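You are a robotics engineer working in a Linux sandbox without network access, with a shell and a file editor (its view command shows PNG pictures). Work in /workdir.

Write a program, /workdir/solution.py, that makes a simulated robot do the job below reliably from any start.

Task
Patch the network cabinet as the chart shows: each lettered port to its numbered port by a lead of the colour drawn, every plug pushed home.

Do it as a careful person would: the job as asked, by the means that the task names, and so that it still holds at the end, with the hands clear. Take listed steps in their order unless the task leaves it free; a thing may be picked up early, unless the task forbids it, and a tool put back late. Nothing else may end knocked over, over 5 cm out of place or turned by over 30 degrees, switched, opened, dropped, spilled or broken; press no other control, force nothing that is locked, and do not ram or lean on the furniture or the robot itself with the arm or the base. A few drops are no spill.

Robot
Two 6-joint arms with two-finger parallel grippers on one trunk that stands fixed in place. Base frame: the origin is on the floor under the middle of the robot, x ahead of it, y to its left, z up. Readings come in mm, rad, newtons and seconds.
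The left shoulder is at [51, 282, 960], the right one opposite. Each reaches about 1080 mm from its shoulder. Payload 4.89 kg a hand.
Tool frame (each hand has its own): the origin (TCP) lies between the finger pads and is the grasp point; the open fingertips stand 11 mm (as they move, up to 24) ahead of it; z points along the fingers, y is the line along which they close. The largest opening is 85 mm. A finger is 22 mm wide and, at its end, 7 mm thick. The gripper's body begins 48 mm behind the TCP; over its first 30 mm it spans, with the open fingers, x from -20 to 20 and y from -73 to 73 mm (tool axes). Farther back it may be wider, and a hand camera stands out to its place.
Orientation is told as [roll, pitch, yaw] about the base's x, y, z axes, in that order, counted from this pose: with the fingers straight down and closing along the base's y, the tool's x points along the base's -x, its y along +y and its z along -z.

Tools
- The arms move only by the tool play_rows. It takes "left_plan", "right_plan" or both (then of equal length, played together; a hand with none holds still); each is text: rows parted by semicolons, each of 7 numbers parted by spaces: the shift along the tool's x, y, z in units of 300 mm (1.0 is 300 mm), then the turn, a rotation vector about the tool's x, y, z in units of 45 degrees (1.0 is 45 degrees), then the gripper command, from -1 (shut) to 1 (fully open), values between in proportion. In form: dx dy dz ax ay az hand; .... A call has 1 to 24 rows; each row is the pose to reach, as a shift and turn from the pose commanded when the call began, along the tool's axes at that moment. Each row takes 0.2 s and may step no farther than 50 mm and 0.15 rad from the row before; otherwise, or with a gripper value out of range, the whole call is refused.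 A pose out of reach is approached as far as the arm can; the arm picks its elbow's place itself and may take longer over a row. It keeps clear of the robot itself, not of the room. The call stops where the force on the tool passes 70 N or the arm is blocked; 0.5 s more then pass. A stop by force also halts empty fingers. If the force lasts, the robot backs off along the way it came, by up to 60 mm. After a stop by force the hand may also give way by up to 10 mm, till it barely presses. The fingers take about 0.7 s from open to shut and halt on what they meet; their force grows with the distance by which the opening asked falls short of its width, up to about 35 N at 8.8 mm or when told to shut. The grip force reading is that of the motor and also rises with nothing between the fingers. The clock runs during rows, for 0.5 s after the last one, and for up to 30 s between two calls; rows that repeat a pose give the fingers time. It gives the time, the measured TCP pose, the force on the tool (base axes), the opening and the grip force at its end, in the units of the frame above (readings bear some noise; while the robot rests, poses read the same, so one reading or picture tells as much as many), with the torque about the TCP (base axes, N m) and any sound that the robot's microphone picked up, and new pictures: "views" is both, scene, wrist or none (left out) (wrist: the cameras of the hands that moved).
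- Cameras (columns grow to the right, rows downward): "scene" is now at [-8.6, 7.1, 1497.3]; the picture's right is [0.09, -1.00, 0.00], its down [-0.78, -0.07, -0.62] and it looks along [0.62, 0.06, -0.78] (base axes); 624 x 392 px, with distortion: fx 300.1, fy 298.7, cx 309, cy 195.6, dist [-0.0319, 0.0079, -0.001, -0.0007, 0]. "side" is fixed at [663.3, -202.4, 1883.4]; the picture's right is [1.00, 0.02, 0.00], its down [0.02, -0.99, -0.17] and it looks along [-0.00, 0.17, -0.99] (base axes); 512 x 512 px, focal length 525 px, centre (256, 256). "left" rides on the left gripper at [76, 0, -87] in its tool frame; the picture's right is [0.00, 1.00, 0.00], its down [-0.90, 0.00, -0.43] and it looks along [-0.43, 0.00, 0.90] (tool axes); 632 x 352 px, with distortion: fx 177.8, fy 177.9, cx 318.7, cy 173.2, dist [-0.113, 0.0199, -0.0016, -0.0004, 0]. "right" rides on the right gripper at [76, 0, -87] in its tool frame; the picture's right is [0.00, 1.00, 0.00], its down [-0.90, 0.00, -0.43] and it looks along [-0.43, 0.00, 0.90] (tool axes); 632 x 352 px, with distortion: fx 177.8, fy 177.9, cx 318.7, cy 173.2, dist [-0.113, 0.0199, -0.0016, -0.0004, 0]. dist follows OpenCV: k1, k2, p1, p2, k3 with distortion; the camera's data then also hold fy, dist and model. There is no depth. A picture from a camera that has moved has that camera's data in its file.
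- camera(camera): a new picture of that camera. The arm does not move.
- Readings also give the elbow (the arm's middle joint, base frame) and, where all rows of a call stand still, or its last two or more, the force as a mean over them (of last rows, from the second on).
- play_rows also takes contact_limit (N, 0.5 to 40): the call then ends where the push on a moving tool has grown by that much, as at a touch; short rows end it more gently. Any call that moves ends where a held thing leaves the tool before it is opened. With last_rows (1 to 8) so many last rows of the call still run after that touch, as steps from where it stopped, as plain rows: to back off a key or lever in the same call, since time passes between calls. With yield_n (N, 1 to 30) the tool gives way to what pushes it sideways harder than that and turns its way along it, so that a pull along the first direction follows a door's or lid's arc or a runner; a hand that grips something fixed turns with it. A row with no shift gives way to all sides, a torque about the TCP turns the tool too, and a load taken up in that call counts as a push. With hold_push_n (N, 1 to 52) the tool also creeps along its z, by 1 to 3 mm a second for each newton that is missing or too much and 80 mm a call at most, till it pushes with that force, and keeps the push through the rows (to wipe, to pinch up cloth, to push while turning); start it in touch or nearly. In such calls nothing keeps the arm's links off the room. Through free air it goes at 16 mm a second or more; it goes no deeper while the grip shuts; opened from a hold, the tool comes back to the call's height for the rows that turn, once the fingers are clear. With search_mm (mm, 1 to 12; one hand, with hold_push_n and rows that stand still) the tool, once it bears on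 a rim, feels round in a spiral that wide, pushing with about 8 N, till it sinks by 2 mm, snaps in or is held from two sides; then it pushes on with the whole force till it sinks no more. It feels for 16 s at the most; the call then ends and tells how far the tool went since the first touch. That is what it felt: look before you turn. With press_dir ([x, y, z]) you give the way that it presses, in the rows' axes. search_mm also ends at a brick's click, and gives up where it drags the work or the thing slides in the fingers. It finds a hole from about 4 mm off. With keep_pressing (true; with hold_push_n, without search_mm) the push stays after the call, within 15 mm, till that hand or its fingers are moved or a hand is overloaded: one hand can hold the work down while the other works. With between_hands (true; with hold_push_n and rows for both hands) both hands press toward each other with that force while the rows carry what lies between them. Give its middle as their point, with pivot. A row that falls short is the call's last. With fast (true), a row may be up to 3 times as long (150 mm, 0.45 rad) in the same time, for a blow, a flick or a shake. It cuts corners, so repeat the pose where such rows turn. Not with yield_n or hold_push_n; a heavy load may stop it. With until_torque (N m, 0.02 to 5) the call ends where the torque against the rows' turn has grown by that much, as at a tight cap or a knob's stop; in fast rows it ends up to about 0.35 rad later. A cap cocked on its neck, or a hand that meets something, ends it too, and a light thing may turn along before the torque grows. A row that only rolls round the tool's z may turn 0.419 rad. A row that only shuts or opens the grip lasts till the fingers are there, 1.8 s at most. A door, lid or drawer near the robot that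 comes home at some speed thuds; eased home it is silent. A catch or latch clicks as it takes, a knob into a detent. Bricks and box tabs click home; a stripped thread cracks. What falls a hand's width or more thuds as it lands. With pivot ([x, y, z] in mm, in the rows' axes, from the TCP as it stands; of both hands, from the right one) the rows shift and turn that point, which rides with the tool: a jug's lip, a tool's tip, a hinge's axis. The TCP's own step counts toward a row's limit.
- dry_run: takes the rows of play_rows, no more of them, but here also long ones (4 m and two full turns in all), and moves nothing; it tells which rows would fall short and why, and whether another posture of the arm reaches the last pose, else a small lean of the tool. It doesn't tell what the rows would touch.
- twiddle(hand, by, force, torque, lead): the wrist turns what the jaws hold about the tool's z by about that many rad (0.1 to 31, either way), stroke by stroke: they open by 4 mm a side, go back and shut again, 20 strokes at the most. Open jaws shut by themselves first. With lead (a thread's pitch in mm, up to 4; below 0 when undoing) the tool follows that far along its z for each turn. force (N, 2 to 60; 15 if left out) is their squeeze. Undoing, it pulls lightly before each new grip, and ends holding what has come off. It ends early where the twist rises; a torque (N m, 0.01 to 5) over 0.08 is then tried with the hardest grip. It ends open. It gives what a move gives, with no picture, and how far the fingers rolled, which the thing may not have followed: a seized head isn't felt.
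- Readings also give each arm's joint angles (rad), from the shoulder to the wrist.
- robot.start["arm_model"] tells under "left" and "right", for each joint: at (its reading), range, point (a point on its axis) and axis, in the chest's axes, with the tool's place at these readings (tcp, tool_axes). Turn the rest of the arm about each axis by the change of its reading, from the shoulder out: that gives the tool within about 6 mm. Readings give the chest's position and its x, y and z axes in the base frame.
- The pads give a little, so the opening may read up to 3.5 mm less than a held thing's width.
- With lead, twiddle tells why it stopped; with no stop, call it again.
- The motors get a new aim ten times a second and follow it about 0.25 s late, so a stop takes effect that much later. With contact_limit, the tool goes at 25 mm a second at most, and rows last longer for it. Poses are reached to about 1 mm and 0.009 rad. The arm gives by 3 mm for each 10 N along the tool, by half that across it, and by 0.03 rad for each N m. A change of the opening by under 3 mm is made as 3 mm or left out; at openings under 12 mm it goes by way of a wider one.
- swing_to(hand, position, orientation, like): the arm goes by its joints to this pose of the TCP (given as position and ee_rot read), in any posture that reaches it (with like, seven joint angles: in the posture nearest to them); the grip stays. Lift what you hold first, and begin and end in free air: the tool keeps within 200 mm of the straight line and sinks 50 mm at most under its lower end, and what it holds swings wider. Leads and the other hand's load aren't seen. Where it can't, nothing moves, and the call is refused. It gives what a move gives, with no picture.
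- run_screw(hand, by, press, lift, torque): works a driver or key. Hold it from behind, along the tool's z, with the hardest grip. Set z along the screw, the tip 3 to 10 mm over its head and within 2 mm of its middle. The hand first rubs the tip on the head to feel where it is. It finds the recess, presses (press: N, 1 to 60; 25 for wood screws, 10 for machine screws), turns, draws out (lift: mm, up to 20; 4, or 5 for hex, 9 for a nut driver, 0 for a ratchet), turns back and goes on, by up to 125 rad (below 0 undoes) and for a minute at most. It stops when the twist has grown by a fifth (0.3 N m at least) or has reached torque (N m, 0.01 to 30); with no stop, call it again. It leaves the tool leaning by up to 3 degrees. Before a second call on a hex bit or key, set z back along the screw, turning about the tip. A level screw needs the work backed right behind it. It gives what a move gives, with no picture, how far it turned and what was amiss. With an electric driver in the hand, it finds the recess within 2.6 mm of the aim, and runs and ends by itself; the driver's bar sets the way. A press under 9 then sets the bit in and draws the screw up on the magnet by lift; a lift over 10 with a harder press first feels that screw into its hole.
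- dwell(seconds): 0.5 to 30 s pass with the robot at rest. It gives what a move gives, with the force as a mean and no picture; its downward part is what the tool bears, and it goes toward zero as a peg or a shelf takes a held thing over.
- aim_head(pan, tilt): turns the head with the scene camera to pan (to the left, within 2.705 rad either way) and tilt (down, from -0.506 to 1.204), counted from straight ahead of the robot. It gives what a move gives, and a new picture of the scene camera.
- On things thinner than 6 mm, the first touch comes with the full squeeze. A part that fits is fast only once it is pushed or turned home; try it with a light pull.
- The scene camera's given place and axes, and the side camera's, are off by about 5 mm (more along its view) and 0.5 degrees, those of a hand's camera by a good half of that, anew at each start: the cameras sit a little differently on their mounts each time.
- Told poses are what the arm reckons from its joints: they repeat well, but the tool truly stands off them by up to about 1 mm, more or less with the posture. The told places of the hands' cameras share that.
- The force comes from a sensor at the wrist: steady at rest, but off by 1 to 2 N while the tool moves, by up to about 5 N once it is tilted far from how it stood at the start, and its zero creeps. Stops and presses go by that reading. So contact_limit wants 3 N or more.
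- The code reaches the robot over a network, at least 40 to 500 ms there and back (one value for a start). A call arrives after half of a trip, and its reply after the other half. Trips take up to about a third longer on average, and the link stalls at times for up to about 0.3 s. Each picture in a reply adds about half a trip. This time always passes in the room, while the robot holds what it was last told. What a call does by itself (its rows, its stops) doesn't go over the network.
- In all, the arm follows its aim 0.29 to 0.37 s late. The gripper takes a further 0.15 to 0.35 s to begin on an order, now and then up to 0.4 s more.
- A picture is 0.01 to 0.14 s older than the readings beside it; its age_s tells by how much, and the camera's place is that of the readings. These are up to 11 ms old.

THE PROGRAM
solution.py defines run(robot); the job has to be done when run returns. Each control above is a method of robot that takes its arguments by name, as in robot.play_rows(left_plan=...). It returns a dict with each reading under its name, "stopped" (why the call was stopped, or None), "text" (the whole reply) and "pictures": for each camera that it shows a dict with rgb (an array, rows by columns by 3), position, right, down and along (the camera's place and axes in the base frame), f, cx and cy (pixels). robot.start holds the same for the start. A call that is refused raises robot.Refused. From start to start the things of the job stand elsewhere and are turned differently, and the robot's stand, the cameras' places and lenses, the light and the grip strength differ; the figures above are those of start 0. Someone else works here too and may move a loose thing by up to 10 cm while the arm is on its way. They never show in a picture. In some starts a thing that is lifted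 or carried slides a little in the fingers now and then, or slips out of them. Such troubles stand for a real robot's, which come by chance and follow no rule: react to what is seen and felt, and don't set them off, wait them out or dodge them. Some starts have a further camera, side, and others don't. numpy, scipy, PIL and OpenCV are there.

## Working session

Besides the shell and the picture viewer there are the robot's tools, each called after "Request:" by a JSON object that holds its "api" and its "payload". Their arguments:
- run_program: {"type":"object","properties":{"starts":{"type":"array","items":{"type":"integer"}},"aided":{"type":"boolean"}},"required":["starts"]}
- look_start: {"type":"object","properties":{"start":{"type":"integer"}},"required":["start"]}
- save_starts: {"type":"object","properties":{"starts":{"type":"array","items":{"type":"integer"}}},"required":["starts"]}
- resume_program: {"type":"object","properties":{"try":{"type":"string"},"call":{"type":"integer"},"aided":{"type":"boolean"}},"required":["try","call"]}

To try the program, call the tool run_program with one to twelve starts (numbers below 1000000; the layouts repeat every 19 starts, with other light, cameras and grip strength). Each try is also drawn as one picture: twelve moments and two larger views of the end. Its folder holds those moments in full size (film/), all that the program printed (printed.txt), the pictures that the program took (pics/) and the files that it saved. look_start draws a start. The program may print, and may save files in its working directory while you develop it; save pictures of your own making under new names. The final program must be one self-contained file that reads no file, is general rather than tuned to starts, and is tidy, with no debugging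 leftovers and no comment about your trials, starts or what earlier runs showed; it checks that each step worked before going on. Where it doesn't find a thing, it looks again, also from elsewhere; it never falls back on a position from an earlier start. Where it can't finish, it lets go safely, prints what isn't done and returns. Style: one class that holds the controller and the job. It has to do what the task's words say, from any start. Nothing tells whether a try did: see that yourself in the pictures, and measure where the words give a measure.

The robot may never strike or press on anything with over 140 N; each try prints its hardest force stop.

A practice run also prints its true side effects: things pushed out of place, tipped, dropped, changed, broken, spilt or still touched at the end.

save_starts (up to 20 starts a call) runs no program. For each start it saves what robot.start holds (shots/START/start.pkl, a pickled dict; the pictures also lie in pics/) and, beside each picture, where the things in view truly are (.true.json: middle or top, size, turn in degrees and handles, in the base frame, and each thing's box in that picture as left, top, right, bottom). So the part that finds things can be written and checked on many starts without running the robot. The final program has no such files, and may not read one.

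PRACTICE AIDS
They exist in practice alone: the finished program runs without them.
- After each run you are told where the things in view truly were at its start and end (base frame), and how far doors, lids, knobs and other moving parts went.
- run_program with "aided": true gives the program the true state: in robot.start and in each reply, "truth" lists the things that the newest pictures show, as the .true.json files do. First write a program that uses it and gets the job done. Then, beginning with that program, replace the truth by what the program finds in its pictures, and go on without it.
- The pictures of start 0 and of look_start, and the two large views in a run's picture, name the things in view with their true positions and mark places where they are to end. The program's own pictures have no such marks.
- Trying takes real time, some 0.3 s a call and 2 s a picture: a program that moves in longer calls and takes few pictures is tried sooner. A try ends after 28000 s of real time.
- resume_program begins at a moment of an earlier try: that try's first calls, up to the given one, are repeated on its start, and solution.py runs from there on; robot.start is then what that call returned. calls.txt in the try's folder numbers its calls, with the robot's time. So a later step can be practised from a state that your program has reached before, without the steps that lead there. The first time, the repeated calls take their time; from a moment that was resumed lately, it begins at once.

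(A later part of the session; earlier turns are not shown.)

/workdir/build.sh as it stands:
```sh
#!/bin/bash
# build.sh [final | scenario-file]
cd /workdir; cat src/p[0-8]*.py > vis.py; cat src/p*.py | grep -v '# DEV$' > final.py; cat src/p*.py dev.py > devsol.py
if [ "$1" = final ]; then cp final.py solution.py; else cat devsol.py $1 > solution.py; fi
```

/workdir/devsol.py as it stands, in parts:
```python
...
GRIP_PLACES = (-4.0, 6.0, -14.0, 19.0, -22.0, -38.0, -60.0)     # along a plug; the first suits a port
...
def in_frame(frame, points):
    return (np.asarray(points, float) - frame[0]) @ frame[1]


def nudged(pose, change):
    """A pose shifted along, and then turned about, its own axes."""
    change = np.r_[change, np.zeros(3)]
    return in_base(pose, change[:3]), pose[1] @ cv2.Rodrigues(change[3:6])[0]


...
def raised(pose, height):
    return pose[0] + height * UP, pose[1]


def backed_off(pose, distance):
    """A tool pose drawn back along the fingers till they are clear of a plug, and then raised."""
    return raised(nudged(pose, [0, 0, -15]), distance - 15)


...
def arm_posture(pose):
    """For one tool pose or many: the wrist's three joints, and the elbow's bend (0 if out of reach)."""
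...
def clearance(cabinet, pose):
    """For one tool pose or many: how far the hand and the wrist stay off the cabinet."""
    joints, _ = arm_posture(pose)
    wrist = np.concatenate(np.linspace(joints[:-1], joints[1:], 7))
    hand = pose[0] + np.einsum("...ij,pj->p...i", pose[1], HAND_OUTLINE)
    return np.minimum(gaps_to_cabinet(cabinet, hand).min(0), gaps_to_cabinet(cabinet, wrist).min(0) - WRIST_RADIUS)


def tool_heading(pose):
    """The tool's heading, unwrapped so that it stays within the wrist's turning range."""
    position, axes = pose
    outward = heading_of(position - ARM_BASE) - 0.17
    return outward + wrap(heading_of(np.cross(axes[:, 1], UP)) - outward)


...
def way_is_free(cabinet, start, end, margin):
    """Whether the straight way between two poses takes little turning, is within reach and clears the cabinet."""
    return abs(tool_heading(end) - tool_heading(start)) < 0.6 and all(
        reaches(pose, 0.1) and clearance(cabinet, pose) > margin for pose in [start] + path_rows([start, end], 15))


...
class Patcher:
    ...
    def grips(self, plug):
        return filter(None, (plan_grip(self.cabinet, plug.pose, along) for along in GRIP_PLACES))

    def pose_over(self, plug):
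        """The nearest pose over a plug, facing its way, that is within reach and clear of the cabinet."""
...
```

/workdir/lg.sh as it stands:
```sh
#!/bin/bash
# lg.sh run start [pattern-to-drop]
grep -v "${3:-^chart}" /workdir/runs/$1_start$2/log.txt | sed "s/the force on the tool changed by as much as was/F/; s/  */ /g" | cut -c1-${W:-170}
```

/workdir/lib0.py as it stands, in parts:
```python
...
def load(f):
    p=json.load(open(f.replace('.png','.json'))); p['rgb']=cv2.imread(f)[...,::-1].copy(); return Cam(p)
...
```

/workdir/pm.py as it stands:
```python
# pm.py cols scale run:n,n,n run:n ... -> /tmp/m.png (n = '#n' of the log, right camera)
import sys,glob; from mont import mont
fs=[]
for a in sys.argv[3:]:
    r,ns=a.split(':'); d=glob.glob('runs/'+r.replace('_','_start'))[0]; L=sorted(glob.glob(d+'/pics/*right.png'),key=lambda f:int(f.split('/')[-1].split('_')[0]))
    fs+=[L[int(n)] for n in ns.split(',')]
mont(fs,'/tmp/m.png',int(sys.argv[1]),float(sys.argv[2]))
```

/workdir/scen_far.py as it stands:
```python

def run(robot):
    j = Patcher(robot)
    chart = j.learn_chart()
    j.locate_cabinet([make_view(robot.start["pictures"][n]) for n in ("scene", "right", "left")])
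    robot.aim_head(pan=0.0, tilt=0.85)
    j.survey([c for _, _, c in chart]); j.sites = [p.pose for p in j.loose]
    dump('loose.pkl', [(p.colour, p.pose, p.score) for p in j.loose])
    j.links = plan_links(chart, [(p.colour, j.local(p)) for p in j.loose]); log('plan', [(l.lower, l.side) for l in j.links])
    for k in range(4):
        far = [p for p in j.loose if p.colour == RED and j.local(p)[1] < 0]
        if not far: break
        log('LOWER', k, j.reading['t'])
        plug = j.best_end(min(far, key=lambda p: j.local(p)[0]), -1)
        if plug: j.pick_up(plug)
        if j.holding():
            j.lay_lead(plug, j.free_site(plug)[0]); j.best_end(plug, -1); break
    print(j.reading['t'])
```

```bash
cd /workdir && cat > t20.py <<'E'
from devsol import *
F=pickle.load(open('far.pkl','rb'))
j=Patcher.__new__(Patcher)
for s,(cab,P) in F.items():
    j.cabinet=cab
    p=min(P,key=lambda p:in_frame(cab,p[0])[0])
    plug=SimpleNamespace(pose=p)
    above=j.pose_over(plug)
    sides = [raised(nudged(above, [0, side, 0]), rise) for side in (-80, 80) for rise in (25, 70)]
    g=min(j.grips(plug),key=lambda g:g.cost+.2*GRIP_PLACES.index(g.along))
    print(s,in_frame(cab,p[0])[:2].round(),'dist',np.linalg.norm(above[0]-p[0]).round(),'lean',np.arccos(-above[1][2,2]).round(2),'clr',clearance(cab,above).round(),[int(way_is_free(cab,x,above,11)) for x in sides],g.along,way_is_free(cab,above,backed_off(g.pose,60),4),round(tool_heading(above),2),round(tool_heading(g.pose),2),arm_posture(backed_off(g.pose,60))[1].round(2),arm_posture(raised(g.pose,110))[1].round(2))
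E
python3 t20.py
```

```text
0 [  25. -220.] dist 81.0 lean 0.15 clr 44.0 [0, 0, 0, 0] -4.0 False 3.49 -2.54 0.34 0.13
1 [  76. -215.] dist 81.0 lean 0.29 clr 15.0 [0, 0, 1, 1] -38.0 False 3.18 -2.39 0.39 0.21
2 [ 195. -220.] dist 95.0 lean 0.31 clr 17.0 [0, 0, 0, 0] -4.0 False 3.51 -2.31 0.33 0.09
3 [  29. -216.] dist 81.0 lean 0.27 clr 15.0 [0, 0, 1, 1] -4.0 True 3.35 3.32 0.32 0.0
4 [ 199. -260.] dist 95.0 lean 0.37 clr 21.0 [0, 0, 0, 1] -4.0 True 3.01 3.21 0.35 0.16
5 [ 243. -190.] dist 95.0 lean 0.26 clr 17.0 [0, 0, 0, 0] -4.0 True 1.92 1.42 0.32 0.11
6 [ 181. -244.] dist 81.0 lean 0.22 clr 25.0 [0, 0, 1, 1] -4.0 True 3.34 3.32 0.35 0.15
7 [  81. -228.] dist 81.0 lean 0.18 clr 47.0 [0, 0, 1, 1] -4.0 True 1.92 1.92 0.26 0.0
8 [  72. -257.] dist 81.0 lean 0.15 clr 80.0 [0, 0, 0, 0] -4.0 False 3.49 3.49 0.33 0.09
9 [  77. -238.] dist 81.0 lean 0.15 clr 65.0 [0, 0, 0, 0] -14.0 False -2.62 -2.37 0.39 0.21
10 [  56. -261.] dist 81.0 lean 0.18 clr 70.0 [0, 0, 1, 1] -4.0 True 1.92 1.92 0.37 0.21
11 [260. -76.] dist 81.0 lean 0.1 clr 36.0 [0, 0, 0, 0] -4.0 True 3.14 3.14 0.21 0.0
12 [  72. -255.] dist 81.0 lean 0.21 clr 65.0 [0, 0, 1, 1] -4.0 True 1.92 1.92 0.28 0.0
13 [259. -90.] dist 81.0 lean 0.09 clr 29.0 [0, 0, 0, 0] 6.0 True 3.5 3.49 0.12 0.0
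14 [ 162. -250.] dist 81.0 lean 0.24 clr 56.0 [0, 0, 1, 1] -4.0 True 1.92 1.92 0.29 0.0
15 [ 156. -227.] dist 81.0 lean 0.24 clr 23.0 [0, 0, 1, 1] -4.0 True 2.81 2.79 0.3 0.0
16 [ 152. -209.] dist 81.0 lean 0.21 clr 21.0 [0, 0, 1, 1] -4.0 True 3.01 2.99 0.26 0.0
17 [237. -96.] dist 81.0 lean 0.1 clr 15.0 [0, 0, 0, 0] -4.0 True 3.14 3.14 0.14 0.0
18 [ 183. -201.] dist 170.0 lean 0.23 clr 21.0 [0, 0, 1, 1] -60.0 False 3.36 -2.2 0.39 0.22
```

```bash
cd /workdir && python3 - <<'E'
import pickle
st=pickle.load(open('shots/2/start.pkl','rb'))
m=st['arm_model']['right']
print({k:(v if k!='joints' else None) for k,v in m.items()})
for j in m.get('joints',[]): print(j)
E
for s in 20 21 28; do ./lg.sh 011 $s | sed -n '/LOWER/,$p' | cut -c1-170; done
```

```text
{'at': [0.00698, 0.25395, 0.0, 1.47515, 1.72857, 1.57062, 0.00681], 'range': [[-2.96706, 2.96706], [-1.65806, 1.95477], [0.0, 0.0], [0.03491, 2.86234], [-1.15192, 4.76475], [-2.96706, 2.96706], [-3.05433, 3.05433]], 'point': [[60.0, -420.0, 0.0], [59.0, -282.0, 0.0], [59.0, -282.0, 0.0], [166.7, -412.3, 411.4], [553.8, -409.6, 349.6], [552.9, -282.6, 349.6], [652.9, -281.8, 249.5]], 'axis': [[0.0, 0.0, 1.0], [-0.007, 1.0, 0.0], [0.0, 0.0, 0.0], [-0.007, 1.0, 0.0], [0.007, -1.0, 0.0], [-1.0, -0.007, 0.0005], [-0.0005, 0.0001, -1.0]], 'slides': [False, False, False, False, False, False, False], 'tcp': [652.8, -281.8, 107.5], 'tool_axes': [[-1.0, -0.0002, 0.0005], [-0.0002, 1.0, 0.0001], [-0.0005, 0.0001, -1.0]]}
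LOWER 0 36.0
 pic #10 [ 48. -187. 191.]
 cand [ 77. -216.] 1.0 side -1.0 (False, 1.93, 0.0) True
 cand [ 121. -223.] 1.0 side 1.0 (False, 1.83, 0.06) True
 pic #11 [ -12. -217. 90.]
 pic #12 [ 64. -227. 89.]
 fit [ 78.3 -215.5 5.6] [-0.05 -0.01 1.41] 0.29
 !! stop None at [ 63. -227. 88.] off [-7. -1. 2.] 49.0
 grip 37.7 along -38.0 skew 0.75 [-48.1 -0. 81.8] -0.35 False short 64.1 crowd 0.0
LOWER 1 51.6
 pic #13 [ 47. -187. 192.]
 cand [ 78. -216.] 1.0 side -1.0 (False, 1.94, 0.0) True
 cand [ 121. -223.] 1.0 side 1.0 (False, 1.83, 0.07) True
 pic #14 [ -11. -217. 90.]
 pic #15 [ 65. -227. 88.]
 fit [ 77.4 -216.2 7.2] [-0. -0.01 1.42] 0.29
 grip 13.9 along -22.0 skew 0.0 [-21.9 0. 24.3] -0.22 False short 1.0 crowd 0.0
 stage -1.0 [-65. 40.]
 pic #16 [-84. 40. 87.]
 pic #17 [-102. 57. 213.]
 cand [-63. 66.] 0.99 side -1.0 (True, 0.0, 0.0) True
 cand [-60. 9.] 1.0 side 1.0 (True, 0.0, 0.0) True
LOWER 0 39.7
 pic #11 [ 173. -189. 186.]
 cand [ 195. -220.] 1.0 side -1.0 (False, 2.17, 0.0) True
 cand [ 236. -205.] 1.0 side 1.0 (False, 1.22, 0.01) True
 pic #12 [ 227. -157. 128.]
 pic #13 [ 179. -219. 88.]
 fit [ 194.7 -220.1 5. ] [ 0.01 -0.04 1.97] 0.13
 grip 15.2 along -4.0 skew 0.5 [-4.2 0. 25.9] -0.27 False short -0.5 crowd 0.0
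 stage -1.0 [-65. -40.]
 pic #14 [-65. -40. 86.]
 mate 18 -36
 !! stop F at [-66. -15. 35.] off [-0. 0. 7.] 112.3
 pic #15 [-101. -13. 214.]
 cand [-66. -14.] 0.97 side -1.0 (True, 0.0, 0.0) True
 cand [-52. -75.] 0.95 side 1.0 (True, 0.0, 0.0) True
LOWER 0 48.5
 pic #11 [ 74. -191. 181.]
 cand [ 78. -239.] 1.0 side -1.0 (False, 1.95, 0.0) True
 cand [ 121. -227.] 0.98 side 1.0 None True
 pic #12 [ 131. -190. 173.]
 pic #13 [ 63. -230. 87.]
 fit [ 77.7 -238. 7.2] [0. 0. 1.82] 0.18
 grip 14.8 along -4.0 skew 0.25 [-5.3 0. 29.3] -0.4 False short 0.5 crowd 0.0
 stage -1.0 [-65. -0.]
 pic #14 [-68. -1. 90.]
 !! stop F at [-68. 25. 45.] off [ 0. -0. 17.] 128.7
 pic #15 [-102. 21. 213.]
 cand [-62. 35.] 0.9 side -1.0 (True, 0.0, 0.23) True
 cand [-50. 17.] 0.92 side 1.0 (True, 0.0, 0.35) True
```

```bash
cd /workdir && sed -i 's/for rise in (25, 70)\]/for rise in (25, 70, 115)]/' src/p9_job.py && ./build.sh scen_far.py && python3 t20.py | cut -c1-90; ls; ls runs 2>/dev/null | head
```

```text
0 [  25. -220.] dist 81.0 lean 0.15 clr 44.0 [0, 0, 0, 0] -4.0 False 3.49 -2.54 0.34 0.13
1 [  76. -215.] dist 81.0 lean 0.29 clr 15.0 [0, 0, 1, 1] -38.0 False 3.18 -2.39 0.39 0.21
2 [ 195. -220.] dist 95.0 lean 0.31 clr 17.0 [0, 0, 0, 0] -4.0 False 3.51 -2.31 0.33 0.09
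3 [  29. -216.] dist 81.0 lean 0.27 clr 15.0 [0, 0, 1, 1] -4.0 True 3.35 3.32 0.32 0.0
4 [ 199. -260.] dist 95.0 lean 0.37 clr 21.0 [0, 0, 0, 1] -4.0 True 3.01 3.21 0.35 0.16
5 [ 243. -190.] dist 95.0 lean 0.26 clr 17.0 [0, 0, 0, 0] -4.0 True 1.92 1.42 0.32 0.11
6 [ 181. -244.] dist 81.0 lean 0.22 clr 25.0 [0, 0, 1, 1] -4.0 True 3.34 3.32 0.35 0.15
7 [  81. -228.] dist 81.0 lean 0.18 clr 47.0 [0, 0, 1, 1] -4.0 True 1.92 1.92 0.26 0.0
8 [  72. -257.] dist 81.0 lean 0.15 clr 80.0 [0, 0, 0, 0] -4.0 False 3.49 3.49 0.33 0.09
9 [  77. -238.] dist 81.0 lean 0.15 clr 65.0 [0, 0, 0, 0] -14.0 False -2.62 -2.37 0.39 0.2
10 [  56. -261.] dist 81.0 lean 0.18 clr 70.0 [0, 0, 1, 1] -4.0 True 1.92 1.92 0.37 0.21
11 [260. -76.] dist 81.0 lean 0.1 clr 36.0 [0, 0, 0, 0] -4.0 True 3.14 3.14 0.21 0.0
12 [  72. -255.] dist 81.0 lean 0.21 clr 65.0 [0, 0, 1, 1] -4.0 True 1.92 1.92 0.28 0.0
13 [259. -90.] dist 81.0 lean 0.09 clr 29.0 [0, 0, 0, 0] 6.0 True 3.5 3.49 0.12 0.0
14 [ 162. -250.] dist 81.0 lean 0.24 clr 56.0 [0, 0, 1, 1] -4.0 True 1.92 1.92 0.29 0.0
15 [ 156. -227.] dist 81.0 lean 0.24 clr 23.0 [0, 0, 1, 1] -4.0 True 2.81 2.79 0.3 0.0
16 [ 152. -209.] dist 81.0 lean 0.21 clr 21.0 [0, 0, 1, 1] -4.0 True 3.01 2.99 0.26 0.0
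17 [237. -96.] dist 81.0 lean 0.1 clr 15.0 [0, 0, 0, 0] -4.0 True 3.14 3.14 0.14 0.0
18 [ 183. -201.] dist 170.0 lean 0.23 clr 21.0 [0, 0, 1, 1] -60.0 False 3.36 -2.2 0.39 0.2
build.sh
cabs.pkl
crop.py
dev.py
devsol.py
dl.py
ev.sh
ex.py
far.pkl
final.py
fit.pkl
lg.sh
lib0.py
mont.py
pics
pk.py
plugs.pkl
pm.py
prr.py
runs
scen_far.py
shots
sm.py
solution.py
src
src_009
src_010
start0
t1.py
t10.py
t11.py
t12.py
t13.py
t14.py
t15.py
t16.py
t17.py
t17b.py
t18.py
t19.py
t2.py
t20.py
t3.py
t4.py
t5.py
t6.py
t7.py
t8.py
t9.py
tri.py
v
vis.py
002_start0
003_start0
004_start0
005_start0
005_start19
005_start38
006_start20
006_start21
006_start22
006_start24
```

Request:
{"api": "run_program", "payload": {"starts": [37,56,23,20,32,28,35,40]}}

```text
start 37: the program ran to its end; ended at 123 s after 48 calls; force stops 0; side effects: none; picture: runs/012_start37/film.png
truly, at the start (base frame, mm): blue patch lead middle [425.0, -123.0, 745.0]; blue plug middle [507.0, -146.0, 748.0], turned -118.0 degrees; blue plug middle [528.0, -107.0, 748.0], turned -118.0 degrees; yellow patch lead middle [865.0, -70.0, 745.0]; yellow plug middle [768.0, -97.0, 748.0], turned 93.0 degrees; yellow plug middle [766.0, -53.0, 748.0], turned 93.0 degrees; blue patch lead middle [304.0, -76.0, 745.0]; blue plug middle [402.0, -103.0, 748.0], turned -93.0 degrees; blue plug middle [404.0, -59.0, 748.0], turned -93.0 degrees; green patch lead middle [950.0, -97.0, 746.0]; green plug middle [851.0, -119.0, 748.0], turned 90.0 degrees; green plug middle [852.0, -75.0, 748.0], turned 90.0 degrees; red patch lead middle [330.0, 1.0, 745.0]; red plug middle [429.0, -12.0, 748.0], turned -85.0 degrees; red plug middle [426.0, 31.0, 748.0], turned -85.0 degrees; yellow patch lead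 middle [950.0, -14.0, 745.0]
truly, at the end (base frame, mm): blue patch lead middle [425.0, -123.0, 745.0]; blue plug middle [507.0, -146.0, 748.0], turned -118.0 degrees; blue plug middle [528.0, -107.0, 748.0], turned -118.0 degrees; yellow patch lead middle [865.0, -70.0, 745.0]; yellow plug middle [768.0, -97.0, 748.0], turned 93.0 degrees; yellow plug middle [766.0, -53.0, 748.0], turned 93.0 degrees; blue patch lead middle [304.0, -76.0, 745.0]; blue plug middle [402.0, -103.0, 748.0], turned -93.0 degrees; blue plug middle [404.0, -59.0, 748.0], turned -93.0 degrees; green patch lead middle [950.0, -97.0, 746.0]; green plug middle [851.0, -119.0, 748.0], turned 90.0 degrees; green plug middle [852.0, -75.0, 748.0], turned 90.0 degrees; red patch lead middle [330.0, 1.0, 745.0]; red plug middle [429.0, -12.0, 748.0], turned -85.0 degrees; red plug middle [426.0, 31.0, 748.0], turned -85.0 degrees; yellow patch lead middle [950.0, -14.0, 745.0]
122.8

start 56: the program ran to its end; ended at 125 s after 47 calls; force stops 0; side effects: none; picture: runs/012_start56/film.png
truly, at the start (base frame, mm): blue patch lead middle [425.0, -123.0, 745.0]; blue plug middle [507.0, -146.0, 748.0], turned -118.0 degrees; blue plug middle [528.0, -107.0, 748.0], turned -118.0 degrees; yellow patch lead middle [865.0, -70.0, 745.0]; yellow plug middle [768.0, -97.0, 748.0], turned 93.0 degrees; yellow plug middle [766.0, -53.0, 748.0], turned 93.0 degrees; blue patch lead middle [304.0, -76.0, 745.0]; blue plug middle [402.0, -103.0, 748.0], turned -93.0 degrees; blue plug middle [404.0, -59.0, 748.0], turned -93.0 degrees; green patch lead middle [950.0, -97.0, 746.0]; green plug middle [851.0, -119.0, 748.0], turned 90.0 degrees; green plug middle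 [852.0, -75.0, 748.0], turned 90.0 degrees; red patch lead middle [330.0, 1.0, 745.0]; red plug middle [429.0, -12.0, 748.0], turned -85.0 degrees; red plug middle [426.0, 31.0, 748.0], turned -85.0 degrees; yellow patch lead middle [950.0, -14.0, 745.0]
truly, at the end (base frame, mm): blue patch lead middle [425.0, -123.0, 745.0]; blue plug middle [507.0, -146.0, 748.0], turned -118.0 degrees; blue plug middle [528.0, -107.0, 748.0], turned -118.0 degrees; yellow patch lead middle [865.0, -70.0, 745.0]; yellow plug middle [768.0, -97.0, 748.0], turned 93.0 degrees; yellow plug middle [766.0, -53.0, 748.0], turned 93.0 degrees; blue patch lead middle [304.0, -76.0, 745.0]; blue plug middle [402.0, -103.0, 748.0], turned -93.0 degrees; blue plug middle [404.0, -59.0, 748.0], turned -93.0 degrees; green patch lead middle [950.0, -97.0, 746.0]; green plug middle [851.0, -119.0, 748.0], turned 90.0 degrees; green plug middle [852.0, -75.0, 748.0], turned 90.0 degrees; red patch lead middle [330.0, 1.0, 745.0]; red plug middle [429.0, -12.0, 748.0], turned -85.0 degrees; red plug middle [426.0, 31.0, 748.0], turned -85.0 degrees; yellow patch lead middle [950.0, -14.0, 745.0]
124.5

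start 23: the program ran to its end; ended at 144 s after 54 calls; force stops 0; side effects: none; picture: runs/012_start23/film.png
truly, at the start (base frame, mm): blue patch lead middle [341.0, -160.0, 745.0]; blue plug middle [442.0, -162.0, 748.0], turned -79.0 degrees; blue plug middle [434.0, -119.0, 748.0], turned -79.0 degrees; yellow patch lead middle [922.0, -77.0, 750.0]; yellow plug middle [843.0, -137.0, 748.0], turned 115.0 degrees; yellow plug middle [824.0, -97.0, 748.0], turned 115.0 degrees; blue patch lead middle [444.0, -130.0, 750.0]; blue plug middle [544.0, -130.0, 748.0], turned -78.0 degrees; blue plug middle [535.0, -87.0, 748.0], turned -78.0 degrees; green patch lead middle [1003.0, -68.0, 745.0]; green plug middle [904.0, -45.0, 748.0], turned 64.0 degrees; green plug middle [924.0, -5.0, 748.0], turned 64.0 degrees; red patch lead middle [313.0, -15.0, 745.0]; red plug middle [414.0, -15.0, 748.0], turned -77.0 degrees; red plug middle [405.0, 28.0, 748.0], turned -77.0 degrees; yellow patch lead middle [947.0, 36.0, 745.0]
truly, at the end (base frame, mm): blue patch lead middle [341.0, -160.0, 745.0]; blue plug middle [442.0, -162.0, 748.0], turned -79.0 degrees; blue plug middle [434.0, -119.0, 748.0], turned -79.0 degrees; yellow patch lead middle [922.0, -77.0, 750.0]; yellow plug middle [843.0, -137.0, 748.0], turned 115.0 degrees; yellow plug middle [824.0, -97.0, 748.0], turned 115.0 degrees; blue patch lead middle [444.0, -130.0, 750.0]; blue plug middle [544.0, -130.0, 748.0], turned -78.0 degrees; blue plug middle [535.0, -87.0, 748.0], turned -78.0 degrees; green patch lead middle [1003.0, -68.0, 745.0]; green plug middle [904.0, -45.0, 748.0], turned 64.0 degrees; green plug middle [924.0, -5.0, 748.0], turned 64.0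 degrees; red patch lead middle [313.0, -15.0, 745.0]; red plug middle [414.0, -15.0, 748.0], turned -77.0 degrees; red plug middle [405.0, 28.0, 748.0], turned -77.0 degrees; yellow patch lead middle [947.0, 36.0, 745.0]
143.8

start 20: the program ran to its end; ended at 140 s after 56 calls; force stops 0; side effects: none; picture: runs/012_start20/film.png
truly, at the start (base frame, mm): blue patch lead middle [394.0, -149.0, 745.0]; blue plug middle [493.0, -128.0, 748.0], turned -65.0 degrees; blue plug middle [474.0, -88.0, 748.0], turned -65.0 degrees; yellow patch lead middle [854.0, -40.0, 751.0]; yellow plug middle [766.0, -86.0, 748.0], turned 105.0 degrees; yellow plug middle [755.0, -44.0, 748.0], turned 105.0 degrees; blue patch lead middle [447.0, -73.0, 752.0]; blue plug middle [542.0, -47.0, 748.0], turned -64.0 degrees; blue plug middle [522.0, -8.0, 748.0], turned -64.0 degrees; green patch lead middle [942.0, -60.0, 745.0]; green plug middle [841.0, -60.0, 748.0], turned 77.0 degrees; green plug middle [850.0, -17.0, 748.0], turned 77.0 degrees; red patch lead middle [344.0, -1.0, 745.0]; red plug middle [441.0, -29.0, 748.0], turned -93.0 degrees; red plug middle [444.0, 15.0, 748.0], turned -93.0 degrees; yellow patch lead middle [970.0, 54.0, 745.0]
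truly, at the end (base frame, mm): blue patch lead middle [394.0, -149.0, 745.0]; blue plug middle [493.0, -128.0, 748.0], turned -65.0 degrees; blue plug middle [474.0, -88.0, 748.0], turned -65.0 degrees; yellow patch lead middle [854.0, -40.0, 751.0]; yellow plug middle [766.0, -86.0, 748.0], turned 105.0 degrees; yellow plug middle [755.0, -44.0, 748.0], turned 105.0 degrees; blue patch lead middle [447.0, -73.0, 752.0]; blue plug middle [542.0, -47.0, 748.0], turned -64.0 degrees; blue plug middle [522.0, -8.0, 748.0], turned -64.0 degrees; green patch lead middle [942.0, -60.0, 745.0]; green plug middle [841.0, -60.0, 748.0], turned 77.0 degrees; green plug middle [850.0, -17.0, 748.0], turned 77.0 degrees; red patch lead middle [344.0, -1.0, 745.0]; red plug middle [441.0, -29.0, 748.0], turned -93.0 degrees; red plug middle [444.0, 15.0, 748.0], turned -93.0 degrees; yellow patch lead middle [970.0, 54.0, 745.0]
140.1

start 32: the program ran to its end; ended at 117 s after 45 calls; force stops 0; side effects: none; picture: runs/012_start32/film.png
truly, at the start (base frame, mm): blue patch lead middle [460.0, -164.0, 745.0]; blue plug middle [557.0, -132.0, 748.0], turned -59.0 degrees; blue plug middle [534.0, -94.0, 748.0], turned -59.0 degrees; yellow patch lead middle [866.0, -68.0, 746.0]; yellow plug middle [788.0, -112.0, 748.0], turned 126.0 degrees; yellow plug middle [762.0, -77.0, 748.0], turned 126.0 degrees; blue patch lead middle [359.0, -142.0, 745.0]; blue plug middle [459.0, -159.0, 748.0], turned -87.0 degrees; blue plug middle [457.0, -115.0, 748.0], turned -87.0 degrees; green patch lead middle [958.0, -67.0, 745.0]; green plug middle [858.0, -79.0, 748.0], turned 84.0 degrees; green plug middle [862.0, -35.0, 748.0], turned 84.0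 degrees; red patch lead middle [347.0, -7.0, 745.0]; red plug middle [447.0, -22.0, 748.0], turned -86.0 degrees; red plug middle [444.0, 22.0, 748.0], turned -86.0 degrees; yellow patch lead middle [974.0, 64.0, 745.0]
truly, at the end (base frame, mm): blue patch lead middle [460.0, -164.0, 745.0]; blue plug middle [557.0, -132.0, 748.0], turned -59.0 degrees; blue plug middle [534.0, -94.0, 748.0], turned -59.0 degrees; yellow patch lead middle [866.0, -68.0, 746.0]; yellow plug middle [788.0, -112.0, 748.0], turned 126.0 degrees; yellow plug middle [762.0, -77.0, 748.0], turned 126.0 degrees; blue patch lead middle [359.0, -142.0, 745.0]; blue plug middle [459.0, -159.0, 748.0], turned -87.0 degrees; blue plug middle [457.0, -115.0, 748.0], turned -87.0 degrees; green patch lead middle [958.0, -67.0, 745.0]; green plug middle [858.0, -79.0, 748.0], turned 84.0 degrees; green plug middle [862.0, -35.0, 748.0], turned 84.0 degrees; red patch lead middle [347.0, -7.0, 745.0]; red plug middle [447.0, -22.0, 748.0], turned -86.0 degrees; red plug middle [444.0, 22.0, 748.0], turned -86.0 degrees; yellow patch lead middle [974.0, 64.0, 745.0]
117.2

start 28: the program ran to its end; ended at 131 s after 51 calls; force stops 0; side effects: none; picture: runs/012_start28/film.png
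truly, at the start (base frame, mm): blue patch lead middle [468.0, -98.0, 745.0]; blue plug middle [560.0, -80.0, 748.0], turned -78.0 degrees; blue plug middle [551.0, -37.0, 748.0], turned -78.0 degrees; yellow patch lead middle [953.0, 3.0, 746.0]; yellow plug middle [866.0, -61.0, 748.0], turned 116.0 degrees; yellow plug middle [861.0, -13.0, 748.0], turned 119.0 degrees; blue patch lead middle [385.0, -41.0, 745.0]; blue plug middle [485.0, -53.0, 748.0], turned -84.0 degrees; blue plug middle [481.0, -9.0, 748.0], turned -84.0 degrees; green patch lead middle [980.0, 70.0, 745.0]; green plug middle [895.0, 27.0, 748.0], turned 98.0 degrees; green plug middle [874.0, 64.0, 748.0], turned 105.0 degrees; red patch lead middle [308.0, 16.0, 745.0]; red plug middle [408.0, 30.0, 748.0], turned -69.0 degrees; red plug middle [392.0, 72.0, 748.0], turned -69.0 degrees; yellow patch lead middle [965.0, 131.0, 745.0]
truly, at the end (base frame, mm): blue patch lead middle [468.0, -98.0, 745.0]; blue plug middle [560.0, -80.0, 748.0], turned -78.0 degrees; blue plug middle [551.0, -37.0, 748.0], turned -78.0 degrees; yellow patch lead middle [953.0, 3.0, 746.0]; yellow plug middle [866.0, -61.0, 748.0], turned 116.0 degrees; yellow plug middle [861.0, -13.0, 748.0], turned 119.0 degrees; blue patch lead middle [385.0, -41.0, 745.0]; blue plug middle [485.0, -53.0, 748.0], turned -84.0 degrees; blue plug middle [481.0, -9.0, 748.0], turned -84.0 degrees; green patch lead middle [980.0, 70.0, 745.0]; green plug middle [895.0, 27.0, 748.0], turned 98.0 degrees; green plug middle [874.0, 64.0, 748.0], turned 105.0 degrees; red patch lead middle [308.0, 16.0, 745.0]; red plug middle [408.0, 30.0, 748.0], turned -69.0 degrees; red plug middle [392.0, 72.0, 748.0], turned -69.0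 degrees; yellow patch lead middle [965.0, 131.0, 745.0]
130.6

start 35: the program ran to its end; ended at 101 s after 41 calls; force stops 0; side effects: none; picture: runs/012_start35/film.png
truly, at the start (base frame, mm): blue patch lead middle [320.0, -117.0, 745.0]; blue plug middle [419.0, -142.0, 748.0], turned -91.0 degrees; blue plug middle [419.0, -98.0, 748.0], turned -91.0 degrees; yellow patch lead middle [996.0, -188.0, 745.0]; yellow plug middle [895.0, -188.0, 748.0], turned 78.0 degrees; yellow plug middle [905.0, -145.0, 748.0], turned 77.0 degrees; blue patch lead middle [440.0, -72.0, 745.0]; blue plug middle [543.0, -90.0, 748.0], turned -72.0 degrees; blue plug middle [530.0, -48.0, 748.0], turned -72.0 degrees; green patch lead middle [873.0, -119.0, 745.0]; green plug middle [768.0, -121.0, 748.0], turned 58.0 degrees; green plug middle [792.0, -83.0, 748.0], turned 58.0 degrees; red patch lead middle [327.0, 80.0, 746.0]; red plug middle [404.0, 23.0, 748.0], turned -112.0 degrees; red plug middle [428.0, 54.0, 748.0], turned -111.0 degrees; yellow patch lead middle [976.0, -20.0, 745.0]
truly, at the end (base frame, mm): blue patch lead middle [320.0, -117.0, 745.0]; blue plug middle [419.0, -142.0, 748.0], turned -91.0 degrees; blue plug middle [419.0, -98.0, 748.0], turned -91.0 degrees; yellow patch lead middle [996.0, -188.0, 745.0]; yellow plug middle [895.0, -188.0, 748.0], turned 78.0 degrees; yellow plug middle [905.0, -145.0, 748.0], turned 77.0 degrees; blue patch lead middle [440.0, -72.0, 745.0]; blue plug middle [543.0, -90.0, 748.0], turned -72.0 degrees; blue plug middle [530.0, -48.0, 748.0], turned -72.0 degrees; green patch lead middle [873.0, -119.0, 745.0]; green plug middle [768.0, -121.0, 748.0], turned 58.0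 degrees; green plug middle [792.0, -83.0, 748.0], turned 58.0 degrees; red patch lead middle [327.0, 80.0, 746.0]; red plug middle [404.0, 23.0, 748.0], turned -112.0 degrees; red plug middle [428.0, 54.0, 748.0], turned -111.0 degrees; yellow patch lead middle [976.0, -20.0, 745.0]
101.1

start 40: the program ran to its end; ended at 129 s after 48 calls; force stops 0; side effects: none; picture: runs/012_start40/film.png
truly, at the start (base frame, mm): blue patch lead middle [451.0, -136.0, 745.0]; blue plug middle [546.0, -150.0, 748.0], turned -96.0 degrees; blue plug middle [551.0, -106.0, 748.0], turned -97.0 degrees; yellow patch lead middle [998.0, -187.0, 744.0]; yellow plug middle [906.0, -147.0, 748.0], turned 54.0 degrees; yellow plug middle [932.0, -112.0, 748.0], turned 54.0 degrees; blue patch lead middle [334.0, -121.0, 745.0]; blue plug middle [434.0, -104.0, 748.0], turned -68.0 degrees; blue plug middle [417.0, -63.0, 748.0], turned -68.0 degrees; green patch lead middle [887.0, -79.0, 745.0]; green plug middle [784.0, -99.0, 748.0], turned 71.0 degrees; green plug middle [799.0, -58.0, 748.0], turned 70.0 degrees; red patch lead middle [325.0, -2.0, 745.0]; red plug middle [425.0, -19.0, 748.0], turned -87.0 degrees; red plug middle [423.0, 25.0, 748.0], turned -87.0 degrees; yellow patch lead middle [955.0, 18.0, 745.0]
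truly, at the end (base frame, mm): blue patch lead middle [451.0, -136.0, 745.0]; blue plug middle [546.0, -150.0, 748.0], turned -96.0 degrees; blue plug middle [551.0, -106.0, 748.0], turned -97.0 degrees; yellow patch lead middle [998.0, -187.0, 744.0]; yellow plug middle [906.0, -147.0, 748.0], turned 54.0 degrees; yellow plug middle [932.0, -112.0, 748.0], turned 54.0 degrees; blue patch lead middle [334.0, -121.0, 745.0]; blue plug middle [434.0, -104.0, 748.0], turned -68.0 degrees; blue plug middle [417.0, -63.0, 748.0], turned -68.0 degrees; green patch lead middle [887.0, -79.0, 745.0]; green plug middle [784.0, -99.0, 748.0], turned 71.0 degrees; green plug middle [799.0, -58.0, 748.0], turned 70.0 degrees; red patch lead middle [325.0, -2.0, 745.0]; red plug middle [425.0, -19.0, 748.0], turned -87.0 degrees; red plug middle [423.0, 25.0, 748.0], turned -87.0 degrees; yellow patch lead middle [955.0, 18.0, 745.0]
128.7
```

```bash
cd /workdir && for s in 37 56 23 20 32 28 35 40; do echo "== $s"; ./lg.sh 012 $s | sed -n '/LOWER/,$p' | cut -c1-140 | tr '\n' '|'; echo; done
```

```text
== 37
LOWER 0 41.0| pic #11 [ 153. -180. 191.]| cand [ 182. -200.] 1.0 side -1.0 (False, 1.9, 0.0) True| cand [ 223. -186.] 1.0 side 1.0 None True| pic #12 [ 69. -188. 181.]| pic #13 [ 145. -165. 168.]| fit [ 182.3 -199.6 5.7] [0. 0.01 1.85] 0.1| grip 2.4 along -60.0 skew 0.75 [-60.2 0. 20.6] -0.43 False short 1.0 crowd 0.0| stage -1.0 [-65. -0.]| pic #14 [-122. 1. 86.]| pic #15 [-101. 22. 214.]| cand [-43. -2.] 0.98 side 1.0 (True, 0.0, 0.0) True| cand [-67. 25.] 0.91 side -1.0 (True, 0.0, 0.0) True|
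== 56
LOWER 0 41.8| pic #11 [ 154. -180. 192.]| cand [ 181. -200.] 0.99 side -1.0 (False, 1.79, 0.03) True| cand [ 224. -189.] 0.99 side 1.0 None True| pic #12 [ 68. -187. 180.]| pic #13 [ 143. -165. 169.]| fit [ 181.5 -200.7 5.7] [-0.01 0.01 1.84] 0.11| grip 2.7 along -60.0 skew 0.75 [-59.9 0. 19.8] -0.43 False short 0.0 crowd 0.0| stage -1.0 [-65. -0.]| pic #14 [-122. 0. 86.]| pic #15 [-100. 22. 213.]| cand [-42. -2.] 0.99 side 1.0 (True, 0.0, 0.0) True| cand [-64. 24.] 0.89 side -1.0 (True, 0.0, 0.0) True|
== 23
LOWER 0 74.8| pic #16 [ 155. -209. 187.]| cand [ 202. -252.] 1.0 side -1.0 (False, 1.69, 0.0) True| cand [ 243. -270.] 1.0 side 1.0 (False, 2.32, 0.01) True| pic #17 [ 109. -197. 138.]| pic #18 [ 181. -222. 94.]| fit [ 203.1 -251.4 6.4] [-0.01 -0.04 1.16] 0.14| grip 14.4 along -4.0 skew 0.25 [-3.4 -0. 25.7] -0.51 False short 0.3 crowd 0.0| stage -1.0 [-65. 0.]| pic #19 [-66. -1. 86.]| mate 23 -40| !! stop F at [-65. 24. 37.] off [1. 1. 9.] 138.3| pic #20 [-101. 22. 213.]| cand [-47. -40.] 0.99 side 1.0 (True, 0.0, 0.0) True| cand [-56. 24.] 0.92 side -1.0 (True, 0.0, 0.0) True|
== 20
LOWER 0 36.5| pic #10 [ 48. -187. 191.]| cand [ 76. -216.] 1.0 side -1.0 (False, 2.04, 0.0) True| cand [ 121. -222.] 1.0 side 1.0 (False, 1.92, 0.08) True| pic #11 [ -18. -190. 90.]| pic #12 [ 59. -196. 82.]| fit [ 77.3 -215.6 5.8] [-0.01 -0.01 1.41] 0.12| !! stop F at [ 64. -242. 38.] off [-3. -2. 12.] 64.5| grip 37.9 along -38.0 skew 0.75 [-39.8 0. 30.5] -0.32 False short 12.2 crowd 0.0|LOWER 1 67.0| pic #13 [ 46. -189. 191.]| cand [ 77. -213.] 1.0 side -1.0 (False, 2.17, 0.0) True| cand [ 120. -223.] 1.0 side 1.0 (False, 1.83, 0.05) True| pic #14 [ -15. -189. 93.]| pic #15 [ 62. -198. 83.]| fit [ 77.8 -214.2 6. ] [ 0.01 -0.02 1.41] 0.16| grip 15.1 along -14.0 skew 0.25 [-13.8 0.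 25.2] -0.15 False short 0.8 crowd 0.0| stage -1.0 [-65. 40.]| pic #16 [-76. 40. 86.]| !! stop F at [-76. 65. 32.] off [-0. 0. 4.] 135.1| pic #17 [-102. 55. 214.]| cand [-63. 67.] 1.0 side -1.0 (True, 0.0, 0.0) True| cand [-59. 16.] 1.0 side 1.0 (True, 0.0, 0.0) True|
== 32
LOWER 0 46.8| pic #11 [ 179. -122. 203.]| cand [ 216. -101.] 1.0 side -1.0 (False, 1.38, 0.01) True| cand [259. -91.] 0.99 side 1.0 (False, 0.78, 0.01) True| pic #12 [209. -97. 155.]| pic #13 [209. -97. 116.]| fit [ 215.6 -101.6 5.4] [ 0.06 -0.02 1.83] 0.16| grip 13.9 along -4.0 skew 0.0 [-3.6 0. 22.6] -0.12 False short -0.1 crowd 0.0| stage -1.0 [-65. 0.]| pic #14 [-66. 0. 83.]| mate 11 -40| pic #15 [-101. 23. 213.]| cand [-63. 26.] 0.98 side -1.0 (True, 0.0, 0.0) True| cand [-52. -41.] 1.0 side 1.0 (True, 0.0, 0.0) True|
== 28
LOWER 0 48.6| pic #11 [ 75. -191. 181.]| cand [ 77. -239.] 1.0 side -1.0 (False, 1.96, 0.0) True| cand [ 120. -227.] 0.99 side 1.0 None True| !! stop None at [ 69. -219. 199.] off [-11. -8. -1.] 71.5| pic #12 [ 69. -219. 199.]| !! stop None at [ 69. -218. 198.] off [-26. -18. 112.] 72.5| pic #13 [ 69. -218. 198.]| fit [ 78.2 -238.6 11.6] [ 0.02 -0.02 1.81] 0.17| grip 14.5 along -4.0 skew 0.25 [-3.9 0. 26.5] -0.42 False short -0.4 crowd 0.0| stage -1.0 [-65. -0.]| pic #14 [-66. -0. 86.]| mate 15 -37| !! stop F at [-66. 25. 38.] off [ 0. 1. 10.] 125.8| pic #15 [-102. 21. 214.]| cand [-63. 26.] 0.98 side -1.0 (True, 0.0, 0.0) True| cand [-55. -34.] 0.98 side 1.0 (True, 0.0, 0.0) True|
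== 35
LOWER 0 37.7| pic #10 [ 121. -205. 200.]| cand [ 152. -208.] 1.0 side -1.0 (False, 1.6, 0.0) True| cand [ 196. -204.] 1.0 side 1.0 (False, 2.3, 0.0) True| pic #11 [ 58. -207. 94.]| pic #12 [ 135. -199. 84.]| fit [ 152.2 -208.2 5.1] [ 0.01 -0.01 1.65] 0.13| grip 14.7 along -4.0 skew 0.0 [-4. 0. 23.1] -0.03 False short 0.3 crowd 0.0| stage -1.0 [-65. -40.]| pic #13 [-69. -40. 83.]| mate 6 -29| !! stop F at [-68. -15. 30.] off [-0. 0. 2.] 96.3| pic #14 [-101. -13. 213.]| cand [-61. -13.] 0.97 side -1.0 (True, 0.0, 0.01) True| cand [-58. -68.] 1.0 side 1.0 (True, 0.0, 0.0) True|
== 40
LOWER 0 45.7| pic #11 [ 171. -188. 186.]| cand [ 194. -222.] 1.0 side -1.0 (False, 2.12, 0.0) True| cand [ 235. -203.] 1.0 side 1.0 (False, 1.33, 0.01) True| pic #12 [ 170. -198. 135.]| pic #13 [ 170. -198. 96.]| fit [ 194.5 -220.5 6.8] [-0.04 -0. 1.97] 0.14| grip 14.8 along -4.0 skew 0.5 [-4.9 0. 26.4] -0.27 False short 0.2 crowd 0.0| stage -1.0 [-65. -40.]| pic #14 [-66. -41. 87.]| !! stop F at [-67. -15. 36.] off [0. 0. 8.] 123.2| pic #15 [-101. -12. 213.]| cand [-68. -15.] 0.95 side -1.0 (True, 0.0, 0.0) True| cand [-50. -68.] 0.96 side 1.0 (True, 0.0, 0.0) True|
```

```bash
cd /workdir && grep -n "6[45]\.[0-9]" runs/012_start20/calls.txt | cut -c1-300; ls runs/012_start20 runs/012_start20/film; python3 pm.py 2 1 012_20:12,15
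```

```text
33:33 64.5 s play_rows
34:34 65.6 s play_rows
runs/012_start20:
cab.pkl
calls.txt
film
film.png
log.txt
loose.pkl
pics
printed.txt
solution.py

runs/012_start20/film:
00_0s.png
01_11s.png
02_16s.png
03_25s.png
04_39s.png
05_53s.png
06_58s.png
07_72s.png
08_83s.png
09_111s.png
10_130s.png
11_140s.png
```

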